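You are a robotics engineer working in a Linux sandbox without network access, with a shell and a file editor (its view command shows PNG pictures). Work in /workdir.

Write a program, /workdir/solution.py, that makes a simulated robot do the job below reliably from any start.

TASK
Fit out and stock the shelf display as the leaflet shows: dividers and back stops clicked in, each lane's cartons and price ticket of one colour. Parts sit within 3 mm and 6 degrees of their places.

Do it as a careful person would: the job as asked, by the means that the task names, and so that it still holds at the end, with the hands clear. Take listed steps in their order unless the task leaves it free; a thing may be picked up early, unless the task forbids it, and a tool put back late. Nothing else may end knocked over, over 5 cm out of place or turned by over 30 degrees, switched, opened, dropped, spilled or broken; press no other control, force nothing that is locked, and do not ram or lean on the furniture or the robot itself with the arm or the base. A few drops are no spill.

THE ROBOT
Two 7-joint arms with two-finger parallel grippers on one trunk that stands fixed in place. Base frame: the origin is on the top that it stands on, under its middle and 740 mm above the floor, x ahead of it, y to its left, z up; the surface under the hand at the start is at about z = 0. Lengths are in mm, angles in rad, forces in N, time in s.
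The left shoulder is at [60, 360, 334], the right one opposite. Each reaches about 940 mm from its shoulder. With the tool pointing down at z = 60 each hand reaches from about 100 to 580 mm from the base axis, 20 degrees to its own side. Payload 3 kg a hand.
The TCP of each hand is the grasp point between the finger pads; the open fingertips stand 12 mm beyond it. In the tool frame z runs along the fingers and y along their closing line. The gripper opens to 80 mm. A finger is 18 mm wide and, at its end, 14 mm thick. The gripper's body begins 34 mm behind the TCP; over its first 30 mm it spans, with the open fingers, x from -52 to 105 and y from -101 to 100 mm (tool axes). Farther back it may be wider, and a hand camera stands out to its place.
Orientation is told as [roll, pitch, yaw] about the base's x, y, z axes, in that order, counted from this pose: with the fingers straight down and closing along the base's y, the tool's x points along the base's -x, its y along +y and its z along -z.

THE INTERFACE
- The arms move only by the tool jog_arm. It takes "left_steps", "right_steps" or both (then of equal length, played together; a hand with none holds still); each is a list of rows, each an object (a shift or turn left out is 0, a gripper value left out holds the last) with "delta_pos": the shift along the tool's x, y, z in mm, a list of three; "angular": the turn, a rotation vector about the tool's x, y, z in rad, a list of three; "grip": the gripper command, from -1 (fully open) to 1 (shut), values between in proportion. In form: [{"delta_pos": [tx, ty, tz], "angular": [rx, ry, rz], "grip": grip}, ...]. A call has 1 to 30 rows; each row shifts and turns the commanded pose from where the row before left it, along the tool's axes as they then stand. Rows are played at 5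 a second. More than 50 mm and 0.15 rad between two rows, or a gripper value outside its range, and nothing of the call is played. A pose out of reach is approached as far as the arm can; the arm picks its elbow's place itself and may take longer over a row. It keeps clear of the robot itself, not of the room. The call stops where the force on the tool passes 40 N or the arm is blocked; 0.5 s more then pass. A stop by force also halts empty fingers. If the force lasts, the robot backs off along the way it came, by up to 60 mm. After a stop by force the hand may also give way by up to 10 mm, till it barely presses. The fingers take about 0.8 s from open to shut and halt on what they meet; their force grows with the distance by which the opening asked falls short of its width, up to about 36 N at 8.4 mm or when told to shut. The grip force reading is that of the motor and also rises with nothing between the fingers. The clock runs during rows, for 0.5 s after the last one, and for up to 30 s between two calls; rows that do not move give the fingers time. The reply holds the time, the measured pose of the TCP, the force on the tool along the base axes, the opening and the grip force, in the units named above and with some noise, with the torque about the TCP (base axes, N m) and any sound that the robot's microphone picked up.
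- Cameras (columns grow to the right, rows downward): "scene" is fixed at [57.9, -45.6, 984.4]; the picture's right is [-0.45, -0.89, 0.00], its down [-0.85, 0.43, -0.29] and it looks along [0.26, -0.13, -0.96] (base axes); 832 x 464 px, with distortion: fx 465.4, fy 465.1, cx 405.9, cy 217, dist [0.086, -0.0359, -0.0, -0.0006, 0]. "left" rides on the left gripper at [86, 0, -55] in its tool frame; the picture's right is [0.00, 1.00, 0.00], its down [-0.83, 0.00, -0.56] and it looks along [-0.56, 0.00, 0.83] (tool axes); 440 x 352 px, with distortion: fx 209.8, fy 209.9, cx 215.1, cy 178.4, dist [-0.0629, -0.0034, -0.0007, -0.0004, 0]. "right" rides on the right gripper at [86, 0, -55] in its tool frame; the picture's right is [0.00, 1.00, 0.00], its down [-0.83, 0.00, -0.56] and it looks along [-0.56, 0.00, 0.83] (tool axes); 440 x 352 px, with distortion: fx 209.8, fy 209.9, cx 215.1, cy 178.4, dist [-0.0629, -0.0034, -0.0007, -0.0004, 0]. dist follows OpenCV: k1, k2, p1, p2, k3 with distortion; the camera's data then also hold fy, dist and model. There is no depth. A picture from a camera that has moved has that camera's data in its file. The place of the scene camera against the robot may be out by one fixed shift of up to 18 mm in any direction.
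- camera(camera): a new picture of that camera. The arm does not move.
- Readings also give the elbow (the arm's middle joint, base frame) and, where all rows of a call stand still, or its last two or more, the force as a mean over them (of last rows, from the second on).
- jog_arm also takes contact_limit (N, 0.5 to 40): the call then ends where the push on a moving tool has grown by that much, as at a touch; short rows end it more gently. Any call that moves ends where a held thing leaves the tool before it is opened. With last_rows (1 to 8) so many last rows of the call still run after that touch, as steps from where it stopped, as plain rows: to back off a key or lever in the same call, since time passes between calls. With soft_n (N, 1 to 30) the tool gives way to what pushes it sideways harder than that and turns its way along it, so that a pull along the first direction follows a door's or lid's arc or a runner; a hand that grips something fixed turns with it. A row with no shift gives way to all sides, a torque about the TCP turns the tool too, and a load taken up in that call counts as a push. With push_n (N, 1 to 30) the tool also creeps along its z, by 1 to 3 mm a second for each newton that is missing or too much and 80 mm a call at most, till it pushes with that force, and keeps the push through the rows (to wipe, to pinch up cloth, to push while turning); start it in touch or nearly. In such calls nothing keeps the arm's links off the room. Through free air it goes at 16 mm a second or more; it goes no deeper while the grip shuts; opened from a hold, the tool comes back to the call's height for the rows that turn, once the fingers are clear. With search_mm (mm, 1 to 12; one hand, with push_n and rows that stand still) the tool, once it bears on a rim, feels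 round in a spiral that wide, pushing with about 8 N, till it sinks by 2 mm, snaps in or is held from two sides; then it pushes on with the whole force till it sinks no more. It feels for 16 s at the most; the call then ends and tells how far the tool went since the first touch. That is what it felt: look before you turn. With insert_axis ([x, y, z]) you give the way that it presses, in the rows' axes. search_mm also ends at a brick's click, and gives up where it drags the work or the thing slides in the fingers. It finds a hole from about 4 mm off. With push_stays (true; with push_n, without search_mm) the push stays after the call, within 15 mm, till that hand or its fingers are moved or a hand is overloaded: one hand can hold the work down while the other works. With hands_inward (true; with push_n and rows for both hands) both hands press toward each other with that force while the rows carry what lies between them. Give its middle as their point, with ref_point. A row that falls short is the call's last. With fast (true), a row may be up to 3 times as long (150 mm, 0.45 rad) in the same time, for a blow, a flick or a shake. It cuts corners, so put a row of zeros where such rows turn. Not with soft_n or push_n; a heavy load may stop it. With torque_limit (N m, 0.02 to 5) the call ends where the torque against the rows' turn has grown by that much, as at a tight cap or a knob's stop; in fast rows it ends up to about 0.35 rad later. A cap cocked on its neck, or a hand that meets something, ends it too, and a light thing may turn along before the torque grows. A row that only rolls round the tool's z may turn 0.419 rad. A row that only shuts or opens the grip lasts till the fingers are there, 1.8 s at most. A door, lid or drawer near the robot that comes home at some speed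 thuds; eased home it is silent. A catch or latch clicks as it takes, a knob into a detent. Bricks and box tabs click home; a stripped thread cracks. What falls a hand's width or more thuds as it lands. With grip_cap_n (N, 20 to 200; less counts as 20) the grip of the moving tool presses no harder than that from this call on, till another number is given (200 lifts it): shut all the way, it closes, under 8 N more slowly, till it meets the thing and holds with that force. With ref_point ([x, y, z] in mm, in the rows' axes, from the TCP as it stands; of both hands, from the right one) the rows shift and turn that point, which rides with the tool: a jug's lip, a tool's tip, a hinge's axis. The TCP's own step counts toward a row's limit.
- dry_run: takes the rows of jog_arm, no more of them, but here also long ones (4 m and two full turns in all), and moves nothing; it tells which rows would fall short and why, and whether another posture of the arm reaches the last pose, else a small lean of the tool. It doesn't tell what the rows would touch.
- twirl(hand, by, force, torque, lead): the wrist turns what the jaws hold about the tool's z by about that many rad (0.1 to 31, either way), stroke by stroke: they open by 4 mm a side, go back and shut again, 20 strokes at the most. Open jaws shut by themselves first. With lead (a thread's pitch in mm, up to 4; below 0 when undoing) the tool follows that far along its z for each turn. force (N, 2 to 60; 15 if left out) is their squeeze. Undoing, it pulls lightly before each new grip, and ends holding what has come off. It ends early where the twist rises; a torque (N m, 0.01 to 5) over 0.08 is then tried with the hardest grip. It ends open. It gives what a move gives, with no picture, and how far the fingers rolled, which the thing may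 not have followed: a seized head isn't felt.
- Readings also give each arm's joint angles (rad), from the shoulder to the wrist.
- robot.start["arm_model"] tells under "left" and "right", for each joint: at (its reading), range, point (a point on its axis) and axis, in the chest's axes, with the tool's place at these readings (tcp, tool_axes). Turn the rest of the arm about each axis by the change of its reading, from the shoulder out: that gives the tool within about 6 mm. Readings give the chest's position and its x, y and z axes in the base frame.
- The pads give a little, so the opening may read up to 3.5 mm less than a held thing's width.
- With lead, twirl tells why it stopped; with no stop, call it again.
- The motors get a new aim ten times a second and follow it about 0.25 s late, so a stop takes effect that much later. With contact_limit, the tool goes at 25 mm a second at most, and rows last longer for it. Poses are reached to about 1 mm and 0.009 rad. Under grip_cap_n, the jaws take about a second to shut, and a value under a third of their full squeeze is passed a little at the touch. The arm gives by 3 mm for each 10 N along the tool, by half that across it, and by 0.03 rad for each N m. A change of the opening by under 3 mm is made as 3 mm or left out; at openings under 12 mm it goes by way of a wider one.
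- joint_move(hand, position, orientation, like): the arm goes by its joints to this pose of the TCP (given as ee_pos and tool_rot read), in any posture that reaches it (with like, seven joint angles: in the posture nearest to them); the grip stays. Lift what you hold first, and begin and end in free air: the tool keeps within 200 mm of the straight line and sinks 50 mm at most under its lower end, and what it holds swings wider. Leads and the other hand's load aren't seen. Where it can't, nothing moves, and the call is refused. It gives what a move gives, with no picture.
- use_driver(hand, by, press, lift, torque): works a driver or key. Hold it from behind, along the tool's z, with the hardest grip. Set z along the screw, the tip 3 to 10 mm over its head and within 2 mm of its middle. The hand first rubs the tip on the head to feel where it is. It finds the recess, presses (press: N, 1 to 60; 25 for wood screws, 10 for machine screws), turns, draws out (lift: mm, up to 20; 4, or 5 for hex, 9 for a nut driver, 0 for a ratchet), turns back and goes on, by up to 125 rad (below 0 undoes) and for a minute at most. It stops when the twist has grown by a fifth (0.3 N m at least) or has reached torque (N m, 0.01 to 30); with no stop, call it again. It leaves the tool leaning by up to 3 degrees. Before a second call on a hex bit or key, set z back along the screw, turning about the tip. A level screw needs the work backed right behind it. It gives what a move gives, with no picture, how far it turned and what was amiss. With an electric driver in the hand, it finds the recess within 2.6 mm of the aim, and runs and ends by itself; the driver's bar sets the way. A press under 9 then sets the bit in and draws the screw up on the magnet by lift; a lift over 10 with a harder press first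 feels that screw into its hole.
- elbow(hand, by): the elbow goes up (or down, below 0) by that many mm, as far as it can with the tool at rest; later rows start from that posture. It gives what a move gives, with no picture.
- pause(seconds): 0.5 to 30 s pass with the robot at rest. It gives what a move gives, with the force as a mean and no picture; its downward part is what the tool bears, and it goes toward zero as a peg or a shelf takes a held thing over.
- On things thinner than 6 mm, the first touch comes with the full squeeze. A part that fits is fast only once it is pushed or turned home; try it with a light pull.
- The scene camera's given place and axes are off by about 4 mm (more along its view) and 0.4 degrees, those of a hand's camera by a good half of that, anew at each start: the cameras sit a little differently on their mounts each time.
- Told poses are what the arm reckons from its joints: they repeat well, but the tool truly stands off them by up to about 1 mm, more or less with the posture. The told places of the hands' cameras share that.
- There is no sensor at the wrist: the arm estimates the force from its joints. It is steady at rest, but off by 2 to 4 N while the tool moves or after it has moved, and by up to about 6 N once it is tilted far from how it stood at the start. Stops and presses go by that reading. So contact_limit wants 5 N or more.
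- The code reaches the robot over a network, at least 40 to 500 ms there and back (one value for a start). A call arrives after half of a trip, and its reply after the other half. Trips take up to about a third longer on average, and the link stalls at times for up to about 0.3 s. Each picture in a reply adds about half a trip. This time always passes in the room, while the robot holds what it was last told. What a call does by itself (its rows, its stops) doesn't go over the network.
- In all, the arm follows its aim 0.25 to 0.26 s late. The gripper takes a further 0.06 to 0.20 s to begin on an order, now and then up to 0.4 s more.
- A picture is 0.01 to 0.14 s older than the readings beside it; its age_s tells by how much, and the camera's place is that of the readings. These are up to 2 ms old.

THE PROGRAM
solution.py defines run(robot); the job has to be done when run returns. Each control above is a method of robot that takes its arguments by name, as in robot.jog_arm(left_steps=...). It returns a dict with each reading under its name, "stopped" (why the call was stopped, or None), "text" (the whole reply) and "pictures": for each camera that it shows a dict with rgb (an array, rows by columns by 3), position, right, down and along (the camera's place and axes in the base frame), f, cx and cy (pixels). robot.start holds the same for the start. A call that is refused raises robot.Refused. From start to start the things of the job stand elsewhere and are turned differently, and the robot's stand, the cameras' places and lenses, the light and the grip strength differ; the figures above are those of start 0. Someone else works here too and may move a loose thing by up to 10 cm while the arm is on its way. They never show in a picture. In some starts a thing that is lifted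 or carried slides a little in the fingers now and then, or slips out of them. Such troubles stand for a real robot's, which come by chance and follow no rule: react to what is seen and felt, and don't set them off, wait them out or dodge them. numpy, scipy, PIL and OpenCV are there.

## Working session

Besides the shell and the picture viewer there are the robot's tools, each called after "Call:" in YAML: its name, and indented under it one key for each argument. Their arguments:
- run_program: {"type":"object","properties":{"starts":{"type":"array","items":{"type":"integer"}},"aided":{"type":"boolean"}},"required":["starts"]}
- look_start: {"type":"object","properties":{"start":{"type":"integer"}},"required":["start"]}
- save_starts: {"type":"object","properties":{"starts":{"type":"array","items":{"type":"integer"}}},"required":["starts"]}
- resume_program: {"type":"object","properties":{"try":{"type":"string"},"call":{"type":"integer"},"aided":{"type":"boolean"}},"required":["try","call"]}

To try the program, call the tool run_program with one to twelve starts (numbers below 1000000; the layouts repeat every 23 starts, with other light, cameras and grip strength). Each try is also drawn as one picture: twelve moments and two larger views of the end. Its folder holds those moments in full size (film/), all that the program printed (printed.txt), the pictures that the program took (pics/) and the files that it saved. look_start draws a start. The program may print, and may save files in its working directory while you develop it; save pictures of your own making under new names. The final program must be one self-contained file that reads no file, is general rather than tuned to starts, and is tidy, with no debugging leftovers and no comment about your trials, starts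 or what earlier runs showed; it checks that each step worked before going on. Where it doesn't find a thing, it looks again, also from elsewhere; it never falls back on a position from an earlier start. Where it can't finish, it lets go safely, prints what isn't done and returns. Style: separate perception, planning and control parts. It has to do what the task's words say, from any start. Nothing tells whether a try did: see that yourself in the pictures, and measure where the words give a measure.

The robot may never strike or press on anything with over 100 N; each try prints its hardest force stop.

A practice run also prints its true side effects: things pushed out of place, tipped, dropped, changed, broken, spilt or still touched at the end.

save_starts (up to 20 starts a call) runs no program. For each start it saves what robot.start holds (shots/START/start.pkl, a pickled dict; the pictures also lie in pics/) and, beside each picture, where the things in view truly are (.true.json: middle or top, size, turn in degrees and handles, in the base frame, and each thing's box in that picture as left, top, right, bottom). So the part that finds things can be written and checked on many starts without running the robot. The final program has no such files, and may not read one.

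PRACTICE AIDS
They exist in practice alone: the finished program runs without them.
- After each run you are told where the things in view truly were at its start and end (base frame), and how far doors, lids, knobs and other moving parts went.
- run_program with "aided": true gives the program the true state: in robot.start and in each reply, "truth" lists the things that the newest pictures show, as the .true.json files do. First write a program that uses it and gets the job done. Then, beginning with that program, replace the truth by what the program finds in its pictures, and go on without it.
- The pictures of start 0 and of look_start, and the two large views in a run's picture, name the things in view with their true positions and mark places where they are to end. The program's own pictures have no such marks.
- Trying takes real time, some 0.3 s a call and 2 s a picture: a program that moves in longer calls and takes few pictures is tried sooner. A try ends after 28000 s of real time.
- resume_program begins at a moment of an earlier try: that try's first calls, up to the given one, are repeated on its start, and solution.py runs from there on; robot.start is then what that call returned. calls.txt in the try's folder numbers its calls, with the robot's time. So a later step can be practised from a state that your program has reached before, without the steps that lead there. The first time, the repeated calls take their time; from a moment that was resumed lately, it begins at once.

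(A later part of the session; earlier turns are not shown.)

```bash
cd /workdir; python3 - <<'E'
import re
p='src/d_models.py'; s=open(p).read()
s=s.replace("""BLEED = 0.3  # how far a bright background eats into a dark block's outline""","""BLEED = 0.3  # how far a bright background eats into a block's outline""")
s=s.replace("""        x, y, z = self.size / (2, 2, 1) - BLEED * (self.size[1] > 10)
        return Edges.prism([(-y, 0), (y, 0), (y, z), (-y, z)], x, colour, 2.5 if x < 50 else 5)
""","""        return block_outline(self.size, colour)


def block_outline(size, colour):
    x, y, z = np.array(size) / (2, 2, 1) - BLEED * np.array([1, size[1] > 10, 1])
    low = BLEED * (size[1] < 10)
    return Edges.prism([(-y, low), (y, low), (y, z), (-y, z)], x, colour, 2.5 if x < 50 else 5)
""")
s=s.replace("""        self.edges = {colour: (outline or self._block)(colour) for colour in colours}""","""        self.edges = {colour: outline(colour) if outline else block_outline(size, colour) for colour in colours}""")
s=s.replace("""
    def _block(self, colour):
        return block_outline(self.size, colour)
""","")
s=s.replace("""    ends = [Edges.line((x, -1.5, 38), (x, 1.5, 38), Z, x * X, colour, 0.5, True, 0.6) for x in (-22, 22)]
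    block = Edges.prism([(-1.5, 0), (1.5, 0), (1.5, 38), (-1.5, 38)], 22, colour)
    block.cue[block.point[:, 2] < 37.9] = CUE["shaded"]
""","""    block = block_outline((44, 3, 38), colour)
    half, _, top = block.point.max(0)
    ends = [Edges.line((x, -1.5, top), (x, 1.5, top), Z, x * X, colour, 0.5, True, 0.6) for x in (-half, half)]
    block.cue[block.point[:, 2] < top - 0.1] = CUE["shaded"]
""")
open(p,'w').write(s)
E
cat > /tmp/h.py <<'E'
exec(open('/workdir/dev/load.py').read())
TN={'divider':'divider','back stop':'stop','fence':'fence','carton':'carton','ticket':'ticket','header':'header'}
C=pickle.load(open(sys.argv[1],'rb')); Rs={}; rows=[]
for run,kn,col,held,w,calls in C:
    R=Rs.setdefault(run,None) or Run(run); Rs[run]=R
    part=Part(KINDS[kn],col,np.eye(4))
    for c in calls:
        view=R.view(c); pl=R.place(c)
        (x, y, z), tcp, where = view.tool[:3, :3].T, view.tool[:3, 3], view.tool @ held
        src=min((p for p in pl.parts if p.kind is part.kind and p.colour==col and not p.seat),key=lambda p:0,default=None)
        others=Boxes.joined(p.boxes() for p in pl.parts if p.seat)
        def fitted(guess, direction, shift, turn, more=0.01):
            moves = np.array([[*direction, 0, 0, 0], [0, 0, 0, *y], [*y, 0, 0, 0], [0, 0, 0, *x], [0, 0, 0, *z],[*np.cross(y,direction),0,0,0]])
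            return fit(part.edges, part.kind.boxes, guess, [view], (shift, turn, 0.8, 0.012, 0.012,more), moves, others, pivot=tcp)
        down = unit(y * y[2] - Z); ac=unit(np.cross(y, apply(where, part.kind.middle) - view.eye))
        still = fitted(where, ac, 1.5, 0.02); wide=fitted(where, ac, 1.5, 0.02,1.5)
        B = max((fitted(shifted(where, by * down), down, 4.0, 0.02,.8) for by in (3, 10, 17)), key=lambda one: one.match)
        Cc = max((fitted(shifted(where, by * down), down, 4.0, 0.15) for by in (3, 10, 17)), key=lambda one: one.match)
        T=[t for t in view.truth or [] if TN[kn] in t['name']]; m=apply(view.tool@held,part.kind.middle)
        t=min(T,key=lambda t:np.linalg.norm(t['centre']-m)) if T else None
        e=(view.tool[:3,:3].T@(t['centre']-m)).round(1) if t and np.linalg.norm(t['centre']-m)<20 else None
        rows.append((run[1],c,kn,w,[f.match for f in (still,wide,B,Cc)],still.seen,[D(inverse(view.tool)@f.pose@inverse(held)) for f in (still,wide,B,Cc)],e))
pickle.dump(rows,open(sys.argv[1]+'.out','wb'))
E
cat > /tmp/h2.py <<'E'
import pickle,numpy as np
np.set_printoptions(precision=1,suppress=True)
rows=sum((pickle.load(open(f'/tmp/held_{x}.pkl.out','rb')) for x in 'ab'),[])
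for key in sorted({(r[2],r[3]) for r in rows}):
    S=[r for r in rows if (r[2],r[3])==key]; M=np.array([r[4] for r in S])
    print(key,len(S),'still',np.percentile(M[:,0],[0,10,50]).round(2).tolist(),'lead B,C',[np.percentile(M[:,k]-M[:,:2].max(1),[50,90,100]).round(2).tolist() for k in(2,3)],'sd',[np.std([r[6][k] for r in S],0).round(1)[[0,2,4]].tolist() for k in (0,1)])
for r in rows:
    m=r[4]
    if max(m[2:])-max(m[:2])>0.07 or (r[7] is not None and np.abs(r[7]).max()>2.5): print(*r[:4],np.round(m,2).tolist(),r[5],r[6][2][[0,2,4]],r[6][3][[0,2,4]],'true',r[7])
E
export OMP_NUM_THREADS=1; (python3 /tmp/h.py /tmp/held_a.pkl & python3 /tmp/h.py /tmp/held_b.pkl; wait); python3 /tmp/h2.py
```

```text
('back stop', 4) 42 still [0.39, 0.42, 0.49] lead B,C [[-0.0, 0.02, 0.09], [0.01, 0.05, 0.09]] sd [[0.4, 0.5, 0.3], [0.5, 0.4, 0.3]]
('carton', 34) 44 still [0.47, 0.59, 0.71] lead B,C [[-0.01, -0.0, 0.0], [-0.04, -0.01, 0.0]] sd [[0.2, 0.2, 0.3], [0.4, 0.3, 0.2]]
('carton', 50) 86 still [0.37, 0.58, 0.64] lead B,C [[-0.01, 0.0, 0.05], [-0.07, -0.01, 0.26]] sd [[0.2, 0.2, 0.3], [0.3, 0.4, 0.3]]
('divider', 7) 80 still [0.53, 0.72, 0.83] lead B,C [[-0.0, 0.0, 0.03], [-0.0, 0.0, 0.03]] sd [[0.1, 0.2, 0.2], [0.2, 0.2, 0.1]]
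('fence', 3) 40 still [0.5, 0.61, 0.72] lead B,C [[-0.0, 0.04, 0.13], [-0.0, 0.04, 0.11]] sd [[0.3, 0.3, 0.2], [0.3, 0.4, 0.1]]
('fence', 44) 32 still [0.16, 0.48, 0.7] lead B,C [[-0.0, 0.01, 0.53], [-0.0, 0.1, 0.53]] sd [[0.2, 0.3, 0.2], [0.3, 0.3, 0.2]]
('header', 4) 16 still [0.78, 0.79, 0.83] lead B,C [[-0.0, 0.03, 0.04], [0.0, 0.03, 0.04]] sd [[0.1, 0.1, 0.1], [0.0, 0.2, 0.1]]
('ticket', 48) 48 still [0.0, 0.44, 0.69] lead B,C [[-0.0, 0.0, 0.07], [0.0, 0.04, 0.12]] sd [[0.2, 0.2, 0.2], [0.2, 0.3, 0.2]]
0 924 ticket 48 [0.47, 0.48, 0.47, 0.6] 78 [0.1 0.3 0. ] [-0.1 -1.   5. ] true [ 1.  -0.7  0.3]
1 639 ticket 48 [0.69, 0.69, 0.76, 0.77] 76 [ 0.  -0.6  0.5] [-0.1 -0.6  1.1] true [ 0.1 -0.2  0.5]
2 346 fence 3 [0.63, 0.63, 0.64, 0.73] 77 [-0.9  1.1  0. ] [ -4.8   4.2 -11.7] true [0.3 0.1 0.7]
2 658 carton 50 [0.37, 0.41, 0.45, 0.67] 146 [-0.9  1.6 -1.2] [-0.4  1.5 -4.3] true [-1.9 -0.6  0.6]
3 737 ticket 48 [0.6, 0.63, 0.6, 0.72] 49 [0.1 0.1 0. ] [-0.1 -0.5  2.2] true [ 0.1  0.9 -0.1]
4 342 fence 3 [0.5, 0.5, 0.58, 0.55] 61 [ 0.8 -1.1 -0.2] [ 0.3 -0.7 -2. ] true [ 0.9 -1.  -0.2]
5 362 fence 44 [0.16, 0.16, 0.69, 0.69] 77 [ 1.4  5.  -0.2] [ 1.3  5.1 -0.5] true [0.9 0.5 5.9]
5 365 fence 44 [0.23, 0.23, 0.76, 0.76] 77 [ 2.   4.6 -0. ] [ 2.   4.6 -0.2] true [0.7 0.  6. ]
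7 175 back stop 4 [0.49, 0.49, 0.58, 0.58] 84 [0.7 2.4 0. ] [0.6 2.  1.6] true None
7 373 fence 3 [0.63, 0.63, 0.76, 0.63] 38 [0.7 1.2 0. ] [0.9 1.4 1.1] true [-0.   0.2  1.3]
7 375 fence 3 [0.58, 0.58, 0.7, 0.7] 38 [0.8 1.4 0. ] [0.9 1.5 0.8] true [-0.2  0.2  0.9]
7 517 fence 44 [0.45, 0.45, 0.45, 0.56] 95 [-0.2  0.2  0.1] [0.2 0.8 6. ] true [ 2.4  1.1 -0.6]
7 519 fence 44 [0.48, 0.48, 0.48, 0.73] 95 [-0.2  0.2  0.1] [ 0.4 -0.   7.1] true [2.3 1.2 0.1]
8 724 carton 50 [0.64, 0.75, 0.77, 0.78] 66 [-1.   0.8 -0. ] [-0.6  0.4 -2.5] true [-2.7  0.  -1.6]
```

```bash
cd /workdir; python3 - <<'E'
import json,glob,collections
c=collections.Counter()
for f in glob.glob('shots/*/pics/*scene*.true.json'):
    d=json.load(open(f)); d=d if isinstance(d,list) else d.get('things',d)
    for t in d: c[t['name']]+=1
print(c)
print(d[0])
E
grep -h "search_mm" runs/022_*/trace.txt | sed 's/.*}//' | sort | uniq -c | sort -rn | head; grep -h -A1 "search_mm" runs/022_*/trace.txt | head -20 | cut -c1-200
```

```text
Counter({'front fence': 69, 'price ticket': 69, 'lane divider': 47, 'drain cleaner carton': 46, 'cistern block carton': 46, 'descaler carton': 45, 'display base': 23, 'display header': 23})
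{'name': 'display base', 'centre': [350.0, -154.0, 14.0], 'size': [226.0, 196.0, 27.0], 'yaw': 178.0, 'tilt': 0, 'foot_top_z': [0.0, 27.0], 'box': [345, 131, 469, 270]}
     12   
     10  row 10 (left hand): it sank and bears again, or is held from two sides; the commanded pose is now the measured one ['stopped in row 10 (left hand): it sank and bears again, or is held from two sides; the commanded pose is now the measured one']
      4  row 10 (right hand): it sank and bears again, or is held from two sides; the commanded pose is now the measured one ['stopped in row 10 (right hand): it sank and bears again, or is held from two sides; the commanded pose is now the measured one']
      1  row 9 (left hand): it sank and bears again, or is held from two sides; the commanded pose is now the measured one ['heard: snap']
      1  row 10 (right hand): it sank and bears again, or is held from two sides; the commanded pose is now the measured one ['heard: snap']
 176  354.1    ins [ 3.8 -1.8  2. ] [ 1.7 -0.3  1. ] {'push_n': 10, 'search_mm': 3} row 10 (left hand): it sank and bears again, or is held from two sides; the commanded pose is now the measured one [
 177  356.8    ins [ 3.  -0.6  0.9] [-2.1  3.5 18.6] {'push_n': 18}  
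--
 795 1487.5    ins [0.2 0.3 0.3] [0.7 1.2 2.2] {'push_n': 8, 'search_mm': 3} row 10 (left hand): it sank and bears again, or is held from two sides; the commanded pose is now the measured one ['stoppe
 799 1491.3   locate4 green ticket [286.4 -62.7] [ 0.2  0.3  0.   0.   0.  -0.2] m0.54 n60 t0.9 v1 | true [ 0.4 -0.5  0. ] dyaw 0 tilt 0/0
--
 827 1558.0    ins [ 0.2  1.7 15.6] [4.4 0.5 0.1] {'push_n': 8, 'search_mm': 3}  
 828 1560.8    ins [-0.7  2.7 -0.6] [ 2.8 -1.3  8.4] {'push_n': 10}  
--
 891 1691.9    ins [ 0.6 -0.3 -2.3] [-0.8  1.3  1.2] {'push_n': 8, 'search_mm': 3} row 10 (left hand): it sank and bears again, or is held from two sides; the commanded pose is now the measured one ['
 895 1697.1   locate4 fence [285.4 -86.6] [-0.2  1.2  0.   0.   0.   0.7] m0.88 n76 t0.0 v1 | true [ 0.8 -1.6  0. ] dyaw -1 tilt 0/0
--
 917 1554.4    ins [-3.  -0.4 19.1] [ 1.2 -1.8  5.4] {'push_n': 8, 'search_mm': 3}  
 918 1571.2    ins [-3.5  2.2 18.9] [-0.2  2.   7.5] {'push_n': 10, 'search_mm': 3}  
 918 1571.2 SETBACK the header did not go home
--
 929 1604.8    ins [-1.2 -3.1 18.3] [0.6 0.9 5.8] {'push_n': 8, 'search_mm': 3}  
 930 1607.3    ins [-1.2 -2.7 18.3] [0.3 1.1 9.4] {'push_n': 10}  
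--
 953 1662.6    ins [-1.9 -3.  18.1] [0.4 0.2 5.7] {'push_n': 8, 'search_mm': 3}  
```

```bash
cd /workdir; python3 - <<'E'
exec(open('/workdir/dev/load.py').read())
import collections
c=collections.Counter()
for s in range(3):
    for x in pickle.load(open(rundir((22,s))+'/shots.pkl','rb')):
        for t in x['truth'] or []: c[t['name']]+=1
print(c)
E
grep -n "ins " runs/022_start4/trace.txt | sed -n 1,60p | cut -c1-150
```

```text
Counter({'front fence': 1458, 'price ticket': 1458, 'descaler carton': 972, 'drain cleaner carton': 972, 'cistern block carton': 972, 'lane divider': 972, 'display base': 486, 'display header': 486})
14:  50  113.5    ins [-0.5  0.8 10.7] [2.3 0.4 0.7]   
15:  51  115.7    ins [-0.3 -0.3  1. ] [ 1.5 -0.4  0.7]  row 7 (right hand): touch ["stopped in row 7 (right hand): the force on the tool changed by a
16:  52  118.4    ins [-0.2 -0.3  0.8] [ 0.9 -0.3  8.6] {'push_n': 10}  
17:  53  121.1    ins [-0.1 -0.4  0.7] [-0.6  1.3 17.4] {'push_n': 18}  
18:  54  123.8    ins [-0.4 -0.2 -0.1] [-2.2  3.9 22.5] {'push_n': 28}  ['heard: snap']
32:  85  179.6    ins [ 0.1  0.1 11. ] [0.7 0.6 0.1]   
33:  86  181.7    ins [-0.1 -0.7  1.6] [0.9 2.5 7.5]   
34:  87  184.4    ins [-0.3 -0.6  1.6] [0.1 3.4 9.1] {'push_n': 10}  
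35:  88  187.1    ins [-0.1 -0.4  0.8] [-2.2 11.8 18.1] {'push_n': 18}  ['heard: snap']
49: 117  237.5    ins [ 0.  -0.3 11.3] [0.2 0.1 0.2]   
50: 118  239.6    ins [-0.  -0.9  1.3] [-1.2  1.5  6.6]   
51: 119  242.3    ins [ 0.1 -0.8  1.2] [-2.2  3.4  9.6] {'push_n': 10}  
52: 120  244.9    ins [-0.3 -0.3  0.7] [-6.4 11.  17.5] {'push_n': 18}  ['heard: snap']
66: 149  294.3    ins [ 0.3  0.1 12.2] [1.1 0.7 0.6]   
67: 150  297.0    ins [ 0.1 -0.2  0.9] [0.6 1.9 1.5]  row 8 (left hand): touch ['heard: snap']
81: 183  362.9    ins [-0.2  0.2  7.7] [ 1.7 -0.1  0.9]   
82: 184  364.7    ins [0.3 0.3 2. ] [1.5 0.3 1.4]  row 5 (right hand): touch ["stopped in row 5 (right hand): the force on the tool changed by as much
83: 185  367.3    ins [ 0.5 -0.2  1.6] [1.3 0.5 9.8] {'push_n': 10}  
84: 186  370.0    ins [0.2 0.3 0.5] [-3.4  0.4 17.6] {'push_n': 18}  ['heard: snap']
98: 216  419.3    ins [-0.2  0.1  6.9] [ 2.3 -0.5  1.3]   
99: 217  420.8    ins [-0.1  0.3  5.2] [ 2.4 -1.   1.4]  row 4 (right hand): touch ["stopped in row 4 (right hand): the force on the tool changed by a
100: 218  433.7    ins [3.6 0.7 0.2] [ 1.9 -2.4  3.9] {'push_n': 10, 'search_mm': 3} row 10 (right hand): it sank and bears again, or is held from two
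101: 219  436.4    ins [ 3.3  0.3 -1.1] [-0.9 -6.3 17.5] {'push_n': 18}  ['heard: snap']
115: 248  486.5    ins [ 0.2 -0.2  7.7] [1.9 0.2 1.1]   
116: 249  488.2    ins [ 0.7 -0.5  0.5] [3.6 1.4 6.9]   
117: 250  490.9    ins [ 1.2 -0.6  0.2] [3.7 1.4 8.7] {'push_n': 10}  
118: 251  493.6    ins [ 1.7  0.1 -1.1] [ 0.8  2.9 19.5] {'push_n': 18}  ['heard: snap']
132: 279  544.9    ins [-0.4  0.7 11.3] [ 1.6 -0.2  0.6]   
133: 280  547.0    ins [ 0.  -0.4  0.3] [ 1.9 -2.8  5.8]   
147: 309  604.7    ins [ 0.3 -0.1 11. ] [1.4 0.8 0.7]   
148: 310  606.8    ins [ 0.1 -0.5 -0.5] [1.1 0.9 4.8]   
162: 347  670.6    ins [ 0.1 -0.3 12. ] [1.3 0.3 0.9]   
163: 348  673.0    ins [0.2 0.3 0.1] [2.2 0.6 1.5]  row 7 (right hand): touch ["stopped in row 7 (right hand): the force on the tool changed by as muc
177: 380  727.9    ins [ 0.8 -0.   1.4] [ 1.7 -0.4 -0.8]   
178: 381  729.2    ins [-0.3 -0.2 -0.1] [ 1.6 -0.1  1.8]  row 2 (right hand): touch ["stopped in row 2 (right hand): the force on the tool changed by 
192: 420  798.8    ins [ 0.6 -0.   2. ] [ 1.7 -0.2  1.4]   
193: 421  800.3    ins [-0.7 -0.5 -0. ] [ 2.2 -0.5  2. ]  row 3 (right hand): touch ["stopped in row 3 (right hand): the force on the tool changed by 
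207: 457  861.4    ins [0.8 0.4 2.1] [0.  0.4 0.2]   
208: 458  863.2    ins [ 0.1 -0.8  0.5] [-0.1  1.5  0.9]  row 3 (right hand): touch ["stopped in row 3 (right hand): the force on the tool changed by 
222: 491  919.3    ins [0.3 0.4 1.7] [ 1.4 -0.5 -0.1]   
223: 492  920.6    ins [0.9 0.4 0.2] [ 0.9 -0.7  3.6]  row 2 (right hand): touch ["stopped in row 2 (right hand): the force on the tool changed by as 
238: 524  987.1    ins [ 0.1 -0.5  2.1] [ 1.7 -0.1  0.2]   
239: 525  988.5    ins [-0.2  0.  -0.1] [ 1.9 -0.4  1.3]  row 3 (right hand): touch ["stopped in row 3 (right hand): the force on the tool changed by 
253: 558 1045.0    ins [ 0.5  0.2 12.4] [ 1.2  0.3 -0.6]  row 4 (right hand): touch ["stopped in row 4 (right hand): the force on the tool changed by 
260: 573 1071.7    ins [-0.1  0.1  2.3] [0.9 1.3 0.6]   
261: 574 1073.3    ins [-0.1 -0.1  0.7] [0.6 1.2 1.5]  row 3 (right hand): touch ["stopped in row 3 (right hand): the force on the tool changed by as 
326: 644 1211.8    ins [0.1 0.1 8.5] [ 1.2 -0.3  0.8]   
327: 645 1213.1    ins [0.5 0.3 6.8] [ 1.3 -0.3  0.5]  row 3 (right hand): touch ["stopped in row 3 (right hand): the force on the tool changed by as 
328: 646 1216.5    ins [-0.7 -1.2 -0.5] [1.3 0.2 1.4] {'push_n': 8, 'search_mm': 3} row 10 (right hand): it sank and bears again, or is held from two 
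342: 673 1267.7    ins [-0.8  0.3  8.8] [ 0.9 -0.5  0.2]   
343: 674 1269.2    ins [-0.1  0.1  4.3] [ 1.1  0.  -1. ]  row 4 (right hand): touch ["stopped in row 4 (right hand): the force on the tool changed by 
344: 675 1271.9    ins [-0.1 -0.1 -0.5] [0.5 1.3 7.9] {'push_n': 8}  
360: 705 1330.3    ins [ 0.2 -0.7  8.5] [ 1.2 -0.1  0.7]   
361: 706 1332.3    ins [ 0.4  0.6 -0.1] [ 1.2 -0.3  1.6]  row 6 (right hand): touch ["stopped in row 6 (right hand): the force on the tool changed by 
402: 747 1407.1    ins [-0.6 -0.4 22.4] [0.5 0.1 0.1]   
403: 748 1408.9    ins [ 0.1 -0.8 19.8] [ 0.5 -0.6  0.7]  row 5 (left hand): touch ["stopped in row 5 (left hand): the force on the tool changed by as
404: 749 1426.4    ins [-0.9 -1.3 19.5] [ 0.1 -1.   5.9] {'push_n': 8, 'search_mm': 3}  
405: 750 1443.3    ins [ 0.9 -2.7 19.1] [2.6 2.7 7.6] {'push_n': 10, 'search_mm': 3}  
412: 759 1459.4    ins [-0.8 -0.  22.4] [0.1 0.  1.2]   
413: 760 1461.3    ins [-0.1 -0.6 19.1] [0.  0.4 2.1]  row 6 (left hand): touch ["stopped in row 6 (left hand): the force on the tool changed by as mu
```

```bash
cd /workdir; python3 - <<'E'
def sub(p,*pairs):
    s=open(p).read()
    for a,b in zip(pairs[::2],pairs[1::2]):
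        assert s.count(a)==1,(p,a,s.count(a))
        s=s.replace(a,b)
    open(p,'w').write(s)
open('/workdir/dev/sub.py','w').write('''def sub(p,*pairs):
    p='/workdir/src/'+p if '/' not in p else p
    s=open(p).read()
    for a,b in zip(pairs[::2],pairs[1::2]):
        assert s.count(a)==1,(p,a,s.count(a))
        s=s.replace(a,b)
    open(p,'w').write(s)
''')
s=open('src/e_zwatch.py').read()
a=s.index('    def locate_held('); b=s.index('    def locate_offered(')
s=s[:a]+'''    def locate_held(self, part, held, view, lead):
        """A part's pose in the tool's frame. It counts as having slid down if that matches better by `lead`."""
        (x, y, z), tcp, where = view.tool[:3, :3].T, view.tool[:3, 3], view.tool @ held
        others = self.place.things()

        def fitted(guess, direction, shift, turn):
            moves = np.array([[*direction, 0, 0, 0], [0, 0, 0, *y], [*np.cross(y, direction), 0, 0, 0], [*y, 0, 0, 0],
                              [0, 0, 0, *x], [0, 0, 0, *z]])
            doubts = (shift, turn, 0.9, 0.8, 0.012, 0.012)
            return fit(part.edges, part.kind.boxes, guess, [view], doubts, moves, others, tcp)

        still = fitted(where, unit(np.cross(y, apply(where, part.kind.middle) - view.eye)), 1.5, 0.02)
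        if still.seen < ENOUGH_EDGES:
            return held
        down = unit(y * y[2] - Z)
        slid = max((fitted(shifted(where, by * down), down, 4.0, 0.15) for by in (3, 10, 17)),
                   key=lambda one: one.match * (one.seen >= ENOUGH_EDGES))
        return inverse(view.tool) @ (slid if slid.match > still.match + lead else still).pose

'''+s[b:]
open('src/e_zwatch.py','w').write(s)
sub('src/e_zwatch.py',
'''    def _settled(self, kind, where):''','''    def review(self, part, views):
        """A sighting of a part near where it was put, unless it is seen much better farther off."""
        near, far = self.locate(part, views, 1.5), self.locate(part, views, 5.0, free=True)
        return far if far.is_above(near.match + 0.15) else near

    def _settled(self, kind, where):''',
'''                 and is_near(part.middle(), point) and self.locate(part, [view], 4.0).is_gone()]
        rest = view.without(Boxes.joined(part.boxes() for part in place.parts).grown(6.0))
''','''                 and is_near(part.middle(), point) and self.locate(part, [view], 4.0).is_gone()]
        rest = view.without(Boxes.joined(part.boxes() for part in place.parts).grown(6.0))
        fixtures = (LEAFLET_BOXES.at(place.leaflet) + BASE_BULK.at(place.base) + TRUNK + FOOT_ROOM).grown(15.0)
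''',
'''                if size > 700 and is_near(spot, point) and place.is_open_ground(spot):
''','''                if (size > 700 and is_near(spot, point) and place.is_open_ground(spot)
                        and not fixtures.blocks(view.eye, spot[None])[0]):
''',
'''NEIGHBOURHOOD = 190.0''','''NEIGHBOURHOOD = 150.0''',
'''        sightings = {part: self.locate(part, views, 6.0, free=bool(part.seat))
                     for part in place.parts if is_near(part.middle(), point, 50.0)}
        for part, found in sightings.items():
            if found.is_above(0.45) and (not part.seat or differ(part.kind, part.pose, found.pose, 3.0, 0.1)):
''','''        sightings = {part: self.review(part, views) if part.seat else self.locate(part, views, 6.0)
                     for part in place.parts if is_near(part.middle(), point, 90.0)}
        for part, found in sightings.items():
            if found.is_above(0.45) and (not part.seat or has_strayed(part, found.pose)):
''',
'''                    if not part.seat or differ(kind, part.pose, where, 3.0, 0.1):
''','''                    if not part.seat or has_strayed(part, where):
''',
'''def differ(kind, a, b, distance, angle):''','''def has_strayed(part, where):
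    """Whether a part that is seen at this pose has left its place; one that is still in its socket is right."""
    return differ(part.kind, part.pose, where, *((4.2, 0.14) if part.kind.rim else (2.7, 0.09)))


def differ(kind, a, b, distance, angle):''')

sub('src/h_rig.py',
'''    def corrected(self, hand, tool):''','''    def press(self, hand, force, search):
        """Pushes straight down, feeling round for a hole if asked to; tells whether one was found."""
        feeling = {"search_mm": 3} if search else {}
        self.jog(hand, rest=10, push_n=force, insert_axis=(-self.aim[hand][2, :3]).tolist(), **feeling)
        return "held from two sides" in (self.reply["stopped"] or "")

    def corrected(self, hand, tool):''')

s=open('src/k_handler.py').read()
a=s.index('    def _insert('); b=s.index('def squared(')
s=s[:a]+'''    def _insert(self, tools, station):
        """Lowers the held part along the tool poses till it bears, and presses it home; tells whether it got there."""
        hold, goal, rim, snaps = self.arms.hold, tools[-1], station.rim, self.rig.snaps
        hand, clicks = hold.hand, bool(station.seat) and hold.part.kind.clicks

        def height():
            return self.rig.tool(hand)[2, 3] - goal[2, 3]

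        over = [shifted(goal, (rim + lift) * Z) for lift in (4.5, 1.5)]
        if self._lower(hand, [tool for tool in tools if tool[2, 3] > over[0][2, 3]] + over):
            self.rig.jog(hand, self.rig.corrected(hand, shifted(goal, -LONGEST_SLIDE * Z)), step=2, contact_limit=TOUCH)
        is_in = not hold.has_slid() and abs(height()) < rim - 2.5
        for force in (10, 18, 28) if clicks else (8, 10) if rim else ():
            if self.rig.snaps > snaps if clicks else is_in and height() < 1.3:
                break
            if height() < rim + 8:
                is_in |= self.rig.press(hand, force, search=not is_in)
                is_in |= not hold.has_slid() and abs(height()) < rim - 2.5
        self.check_hold()
        if clicks:
            return self.rig.snaps > snaps or is_in and abs(height()) < 0.7
        return is_in if rim else height() < 3.5

    def _check_left(self, part, view):
        """Makes sure that a part has stayed where it was put."""
        found = self.watch.review(part, [view])
        if found.is_below(0.22) or found.is_above(0.4) and has_strayed(part, found.pose):
            raise Setback(f"the {part.name} is not seen to stand as it was put", part.middle())


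'''+s[b:]
open('src/k_handler.py','w').write(s)
sub('src/k_handler.py',
'''GENTLE_GRIP, FULL_GRIP = 20, 200
''','''GENTLE_GRIP, FULL_GRIP = 20, 200
LONGEST_SLIDE = 24.0  # by which a part may sit higher in the fingers than it seems to
''',
'''        self.rig.set_fingers(hand, access.opening)
        self.arms.hold = None
        self.place.note(hold.part, shifted(''','''        self.rig.set_fingers(hand, max(access.opening, self.rig.opening(hand) + 3.3))
        self.arms.hold = None
        self.place.note(hold.part, shifted(''',
'''hold.pose = self.watch.locate_held(hold.part, hold.pose, self.rig.look(giver))''','''hold.pose = self.watch.locate_held(hold.part, hold.pose, self.rig.look(giver), 0.18)''',
'''hold.pose = self.watch.locate_held(hold.part, hold.pose, view)''','''hold.pose = self.watch.locate_held(hold.part, hold.pose, view, 0.08 if hold.misses else 0.18)''',
'''            hold.part.mishaps[hand, hold.grasp] += 1
            raise Setback(f"the {hold.part.name} did not go home")''','''            hold.misses += 1
            hold.part.mishaps[hand, hold.grasp] += 1
            raise Setback(f"the {hold.part.name} did not go home")''')
sub('src/g_routes.py',
'''    tries: int = 0

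''','''    tries: int = 0
    misses: int = 0

    def has_slid(self):
        return apart(inverse(self.pose), self.grasp.tool)[0] > 3.0

''',
'''    cost = grasp.cost + target.cost + MISHAP_COST * source.part.mishaps[hand, grasp]
''','''    cost = grasp.cost + target.cost + mishap_cost(source.part, hand, grasp)
''',
'''    cost = REGRASP_COST + given.cost + taken.cost + target.cost + MISHAP_COST * source.part.mishaps[hand, given]
''','''    cost = REGRASP_COST + given.cost + taken.cost + target.cost + mishap_cost(source.part, hand, given)
''',
'''def direct_trial(''','''def mishap_cost(part, hand, grasp):
    """What has gone wrong with a part counts against that hand, and most against grasps like the one that it used."""
    return float(sum(MISHAP_COST * count * (0.3 + 0.7 * (apart(grasp.tool, used.tool)[1] < 0.3))
                     for (side, used), count in part.mishaps.items() if side == hand and count))


def direct_trial(''')

sub('src/f_motion.py',
'''SELF_PAIRS =''','''WALL_PLAY = np.array([0, 0, 40, 40, 40, 12, 12, 0])  # for each link; the robot may put its elbow elsewhere than asked
SELF_PAIRS =''',
'''        self.other = sphere_places(other_hand(hand), other_joints)
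''','''        is_wall = np.append(obstacles.half[:, 2] > TALLEST, np.zeros(len(TRUNK)))
        self.keep_off = (self.radius[:, None] + np.outer(WALL_PLAY[self.link], is_wall)).astype(np.float32)
        self.other = sphere_places(other_hand(hand), other_joints)
''',
'''        room = (self.obstacles.distance(places[:, outer]).min(-1) - self.radius[outer]).min(-1)
''','''        room = (self.obstacles.distance(places[:, outer]) - self.keep_off[outer]).min((1, 2))
''',
'''                keep = reached & (limit_margin(joints) > 0.04)
''','''                keep = reached & (limit_margin(joints) > 0.04) & (np.abs(joints[:, 2]) < 1.7)
''')
sub('src/b_robot.py',
'''((9, 0, 14, (-3, 12)), (9.5, 6, 18, (-9, -3)),
                                                          (10, 10, 24, (-16, -9)), (11, 4, 28, (-34, -16)))])''',
'''FINGER])''',
'''def finger_boxes(opening):''','''# A finger's lengths from its tip on: half its width, its near and far side from the pad's face, and its span along z.
FINGER = ((9, 0, 14.5, (9, 12)), (9, 0, 15.8, (4.5, 9)), (9, 0, 17.5, (-3, 4.5)), (9.5, 6, 19.3, (-9, -3)),
          (10, 10, 24, (-16, -9)), (11, 4, 28, (-34, -16)))


def finger_boxes(opening):''')
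E
grep -n "_finger_room" -A12 src/g_grasps.py | sed -n 14,40p; cat dev/feas.py; cat dev/why.py
```

```text
143-        return 0.0, np.inf
144-
145-    def _postures(self, hand, grasp):
146-        return self.spaces[hand].rated_postures([self.where @ grasp.tool], near_work=True)
exec(open('/workdir/dev/load.py').read())
def lean(a): return round(float(np.degrees(np.arccos(min(1,-a.tools[-1][2,2])))))
def fl(a): return ('F' if abs(a.joints[0][4])>1.7 else '')+('*' if len(a.tools)>2 else '')+('_' if a.height<100 else '')+(f"<{lean(a)}" if lean(a) else '')
def desc(c): return c.source.part.kind.name[0]+f"{c.take.cost+c.leave.cost+c.take.grasp.cost:.0f}"+c.take.hand[0]+(c.leave.hand[0] if c.handover else '')+fl(c.take)+'/'+fl(c.leave)
def do(c):
    p=c.source.part; p.pose=c.target.where; p.seat=c.target.seat
if __name__=='__main__':
  for n in ([int(a) for a in sys.argv[2:]] or list(range(23)))[int(sys.argv[1])::2]:
    W=layout(n); out=[]; t=time.time(); N=0
    d=base_drag(W)
    if d: out.append(f"DRAG {crampedness(W.base):.0f}>{crampedness(d[1][-1]):.0f} {d[0].source.part.name[:6]} {D(inverse(W.base)@d[1][-1])[[0,1,5]].round()}"); W.base=d[1][-1]
    for k,step in enumerate(STEPS):
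        for _ in range(4):
            c=early_carry(W,step,[s for st in STEPS[k+1:] for s in st])
            if not c: break
            out.append('[early '+desc(c)+']'); do(c); N+=1
        for _ in range(12):
            seats=[s for s in step if not any(p.seat is s for p in W.parts)]
            if not seats: break
            c=next_carry(W,seats)
            if not c:
                out.append('FAIL '+seats[0].kind.name+str([s.pose[0,3] for s in seats])); W=W.filled(seats); break
            if not c.target.seat: out.append('['+desc(c)+']')
            elif c.cost>5.5: out.append(desc(c))
            do(c); N+=1
    print(n,f'{time.time()-t:.0f}s N{N}',' '.join(out),flush=True)
def why(W,p,where=None,hands=HANDS,taking=True,top=12,grasps=None):
    s=Station(W,p,p.pose if where is None else where); rows=[]
    for g in grasps or GRASPS[p.kind]:
        T=s.where@g.tool
        if T[2,2]>-.45: continue
        pal=PALM.at(T); gaps=[pal.gap(b) for b in (s.room,W.things([p]),FOOT_ROOM)]
        fg=finger_boxes(g.width+(5 if taking else 3.2)).at(T).gap(s.fine)
        for h in hands:
            Q=postures(h,T,144); sp=s.spaces[h]
            if not len(Q): continue
            c=sp.clearance(Q,True); k=c.argmax(); q=Q[k]
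            pl=sphere_places(h,q); outer=(sp.link>=2)&(sp.link<7)
            rm=(sp.obstacles.distance(pl[outer]).min(-1)-sp.radius[outer]).min()
            acc=min(gaps)>2 and s.allows(g,taking) and s.least_cost(h,g)<np.inf and s.access(h,g)
            rows.append((min(min(gaps)-2,fg+3,c[k]-8),f"{h[0]} w{g.width} tip{apply(g.tool,(0,0,12)).round(0)} z{g.tool[:3,2].round(1)} x{T[:2,0].round(1)} palm room/things/foot {np.round(gaps)} fing {fg:.1f} arm {c[k]:.0f} (room {rm:.0f}) q{q.round(1)} {acc and round(acc.cost,1)}"))
    for r in sorted(rows,key=lambda r:-r[0])[:top]: print('  %.0f'%r[0],r[1])
def near(W,xy,kind): return min((p for p in W.parts if p.kind is kind),key=lambda p:np.linalg.norm(p.pose[:2,3]-xy))
def built(W,steps):
    done=[]
    for step in STEPS[:steps]:
        for seat in step:
            p=next(p for p in W.parts if p.kind is seat.kind and p.colour==seat.colour(W.lanes) and p not in done); p.pose=W.base@seat.pose; done.append(p)
    return W
```

```bash
cd /workdir; python3 - <<'E'
exec(open('dev/sub.py').read())
sub('g_grasps.py',
'''        self.coarse = self.room + place.things([part], fine=False)
''','''        beside = [other for other in place.parts if other.seat and other.kind is part.kind and not part.kind.clicks]
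        self.snug = (self.room + place.things([part] + beside) + FOOT_ROOM
                     + Boxes.joined(other.boxes() for other in beside).grown(-NUDGE * X))
        self.coarse = self.room + place.things([part], fine=False)
''',
'''            for play, room in ((7, 1.5), (5, 1.5), (3.5, 1.5), (TAKING_PLAY, 1), (1.6, 0)):
                opening = min(grasp.width + 2 * play + 24 * (not grasp.firm and self.part.kind is CARTON), FULL_OPENING)
                if finger_boxes(opening).at(tool).gap(self.fine) > room:
                    return opening, 1.0 / play + 1.5 * np.exp(-palm_room / 4)
''','''            for play, room in ((7, 1.5), (5, 1.5), (3.5, 1.5), (TAKING_PLAY, 1), (1.6, 0), (1.2, 0)):
                opening = min(grasp.width + 2 * play + 24 * (not grasp.firm and self.part.kind is CARTON), FULL_OPENING)
                nudges = play < 1.5
                if finger_boxes(opening).at(tool).gap(self.snug if nudges else self.fine) > room:
                    return opening, 1.0 / play + nudges + 1.5 * np.exp(-palm_room / 4)
''',
'''finger_boxes(opening).at(tool).gap(self.fine) < 4 * aside''','''finger_boxes(opening).at(tool).gap(self.snug) < 4 * aside''',
'''# Ways up from''','''NUDGE = 1.2  # how far an opening finger may push a part in the next lane
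# Ways up from''',
'''            + pinches(kind, X, 50, [(0, 0, 67), (0, 0, 71)], leans, 0.6)
            + pinches(kind, X, 50, [(0, y, 68) for y in (-8, 8)], leans, 1.0)
''','''            + pinches(kind, X, 50, [(0, 0, 67)], leans, 0.6) + pinches(kind, X, 50, [(0, 0, 72.7)], leans, 1.0)
            + pinches(kind, X, 50, [(0, y, z) for y, z in ((-8, 68), (8, 68), (-9, 75), (9, 75))], leans, 1.2)
''')
sub('d_models.py','for lane in (1, 0, 2)]','for lane in (0, 2, 1)]',
"# The leaflet's steps. Within a step the middle lane comes first, which leaves the most room for the fingers.","# The leaflet's steps. Within a step the middle lane comes last, so that the fingers have neighbours only there.")
E
export OMP_NUM_THREADS=1; time (python3 dev/feas.py 0 > /tmp/f0 2>&1 & python3 dev/feas.py 1 > /tmp/f1 2>&1; wait); sort -n /tmp/f0 /tmp/f1 | sed 's/np.float64//g'
```

```text
0 16s N21 [c2r<45/<45] b4rl*_/ f5r<30/<30 f6r<30/<30
1 25s N22 b6rlF*_<15/ f5r<30/<30 [f3r<45/<45] [t4r<50/<50] t8rF*<14/<14
2 29s N22 b2lr/ f5l<15/<15 f6rF*<15/<15 c6rF*<15/<15 [c3l*<30/<30] [t7l<4/<4] t6l<8/<8 t8r<58/*<58
3 14s N20 c9rF*_<15/<15 t6l<30/<30 t6l<30/<30
4 53s N20 f6r*<30/*<30
5 25s N20 DRAG 31>0 front  [ 21. -21.   1.] b5rlF<15/ f6r*<30/<30
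6 21s N19 FAIL carton[(-66.0)] t6l<4/<4 t7r<58/*<58
7 45s N21 [b4r<30/<30] b1rl<15/ [c2r/] b3lr/ f6l<8/<8 f5r<30/<30 t7l<22/<22 t8r<58/*<58 FAIL ticket[(66.0)]
8 88s N24 DRAG 85>23 stop's [-10.  39.   1.] b6rF*<15/*<15 [c2r/] b2rl/ f6r<30/F*<30 [f5r<45/<45] c7rF<45/F<45 [c5l<30/<30] t9r<40/F*_<40 [t5r<58/<58] t9r<14/F*<14 t11rF*<8/F_<8
9 58s N21 DRAG 137>48 stop's [ 0. 40. -0.] b2rl/ f8r<30/F*_<30 c6r<15/<15 t10rF*<8/F*_<8 [t5r_<30/<30] t8r<14/F*<14 t10r<8/F*<8
10 44s N20 DRAG 19>0 stop's [19. -7. -0.] b6rlF*<15/ f6r*_<15/<15 f8rF*<15/F<15 c6r<15/<15
11 32s N22 [d4r/] [early t6l<4/<4] c6r*/ t7r<58/*<58
12 5s N20 b3lr/ FAIL carton[(-66.0)] t5l<30/<30 [t4l*<14/<14]
13 49s N21 d6r<15/F*<15 b5rl*<15/ [t4r<40/<40] t7rF*<14/<14
14 6s N20 
15 58s N21 DRAG 136>59 header [  7.  38. -14.] d7rF*<15/<15 b6r<15/<15 f7r<30/F*_<30 f7r<30/*<30 [c3r/*] t9rF*<8/F_<8 t13rF*<8/F_<8 t11r<8/F*_<8
16 5s N21 b4lr<15/ f5l<15/*<15 [c3r<45/<45] f6l<15/<15
17 54s N20 DRAG 137>57 stop's [36. 17.  1.] f6rF*<15/<15 c7r<45/<45 [c4r<8/F*<8] FAIL ticket[(-66.0)]
18 16s N19 f7r<30/<30 c6r<8/<8 FAIL ticket[(66.0)]
19 34s N23 [c1l/] b3lr<15/ f6l<8/<8 [c7r<45/<45] t6l<14/<14 [t7l<4/<4] t6l<8/<8 t8r<58/*<58
20 46s N18 DRAG 148>76 front  [-23. -12. -13.] FAIL divider[(99.0)] f7r<15/F*<15 [c2r*/] c7r<15/F*<15 t7r*_<4/<4 FAIL ticket[(66.0), (0.0)]
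21 34s N21 [d3r<15/<15] f5l<8/<8 f5r<30/<30 t6r<50/*<50
22 8s N20 [b4l/] t8l<30/*<30 FAIL ticket[(0.0)]
real	7m7.956s
user	12m39.334s
sys	0m1.502s
```

```bash
cd /workdir; cat > dev/plan.py <<'E'
def planview(W,text='',sc=.5):
    im=np.full((int(900*sc),int(1250*sc),3),245,np.uint8)
    def px(p): return np.stack([(550-p[...,1])*sc,(780-p[...,0])*sc],-1)
    def put(B,col,fill=True):
        for c in B.corners():
            h=cv2.convexHull(px(c).round().astype(np.int32)); cv2.fillConvexPoly(im,h,col) if fill else cv2.polylines(im,[h],True,col,1)
    put(W.room()[1:3],(120,120,120)); put(W.room()[3:],(200,200,200)); put(FOOT_ROOM,(210,210,255)); put(TRUNK[:1],(150,150,200))
    for h,T in W.holders(): put(h.boxes().at(T)[:1],(190,170,130))
    put(BASE_BOXES[:1].at(W.base),(160,160,160)); put(Boxes.spanning((-100,100,-90,-86,0,9)).at(W.base),(255,0,0))
    C={'blue':(40,80,220),'orange':(240,130,20),'green':(30,160,50),'white':(255,255,255),'purple':(150,40,170),'yellow':(230,210,0)}
    for p in W.parts: put(p.boxes(),C[p.colour]); put(p.boxes()[:1],(0,0,0),False)
    cv2.putText(im,str(text),(5,20),0,.7,(255,0,0),2); return im
E
python3 - <<'E'
exec(open('/workdir/dev/load.py').read()); exec(open('/workdir/dev/plan.py').read())
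save([planview(layout(n),n,.42) for n in (6,7,12,17,18,20,22,15,9)],3)
E
```

```text
(no output)
```

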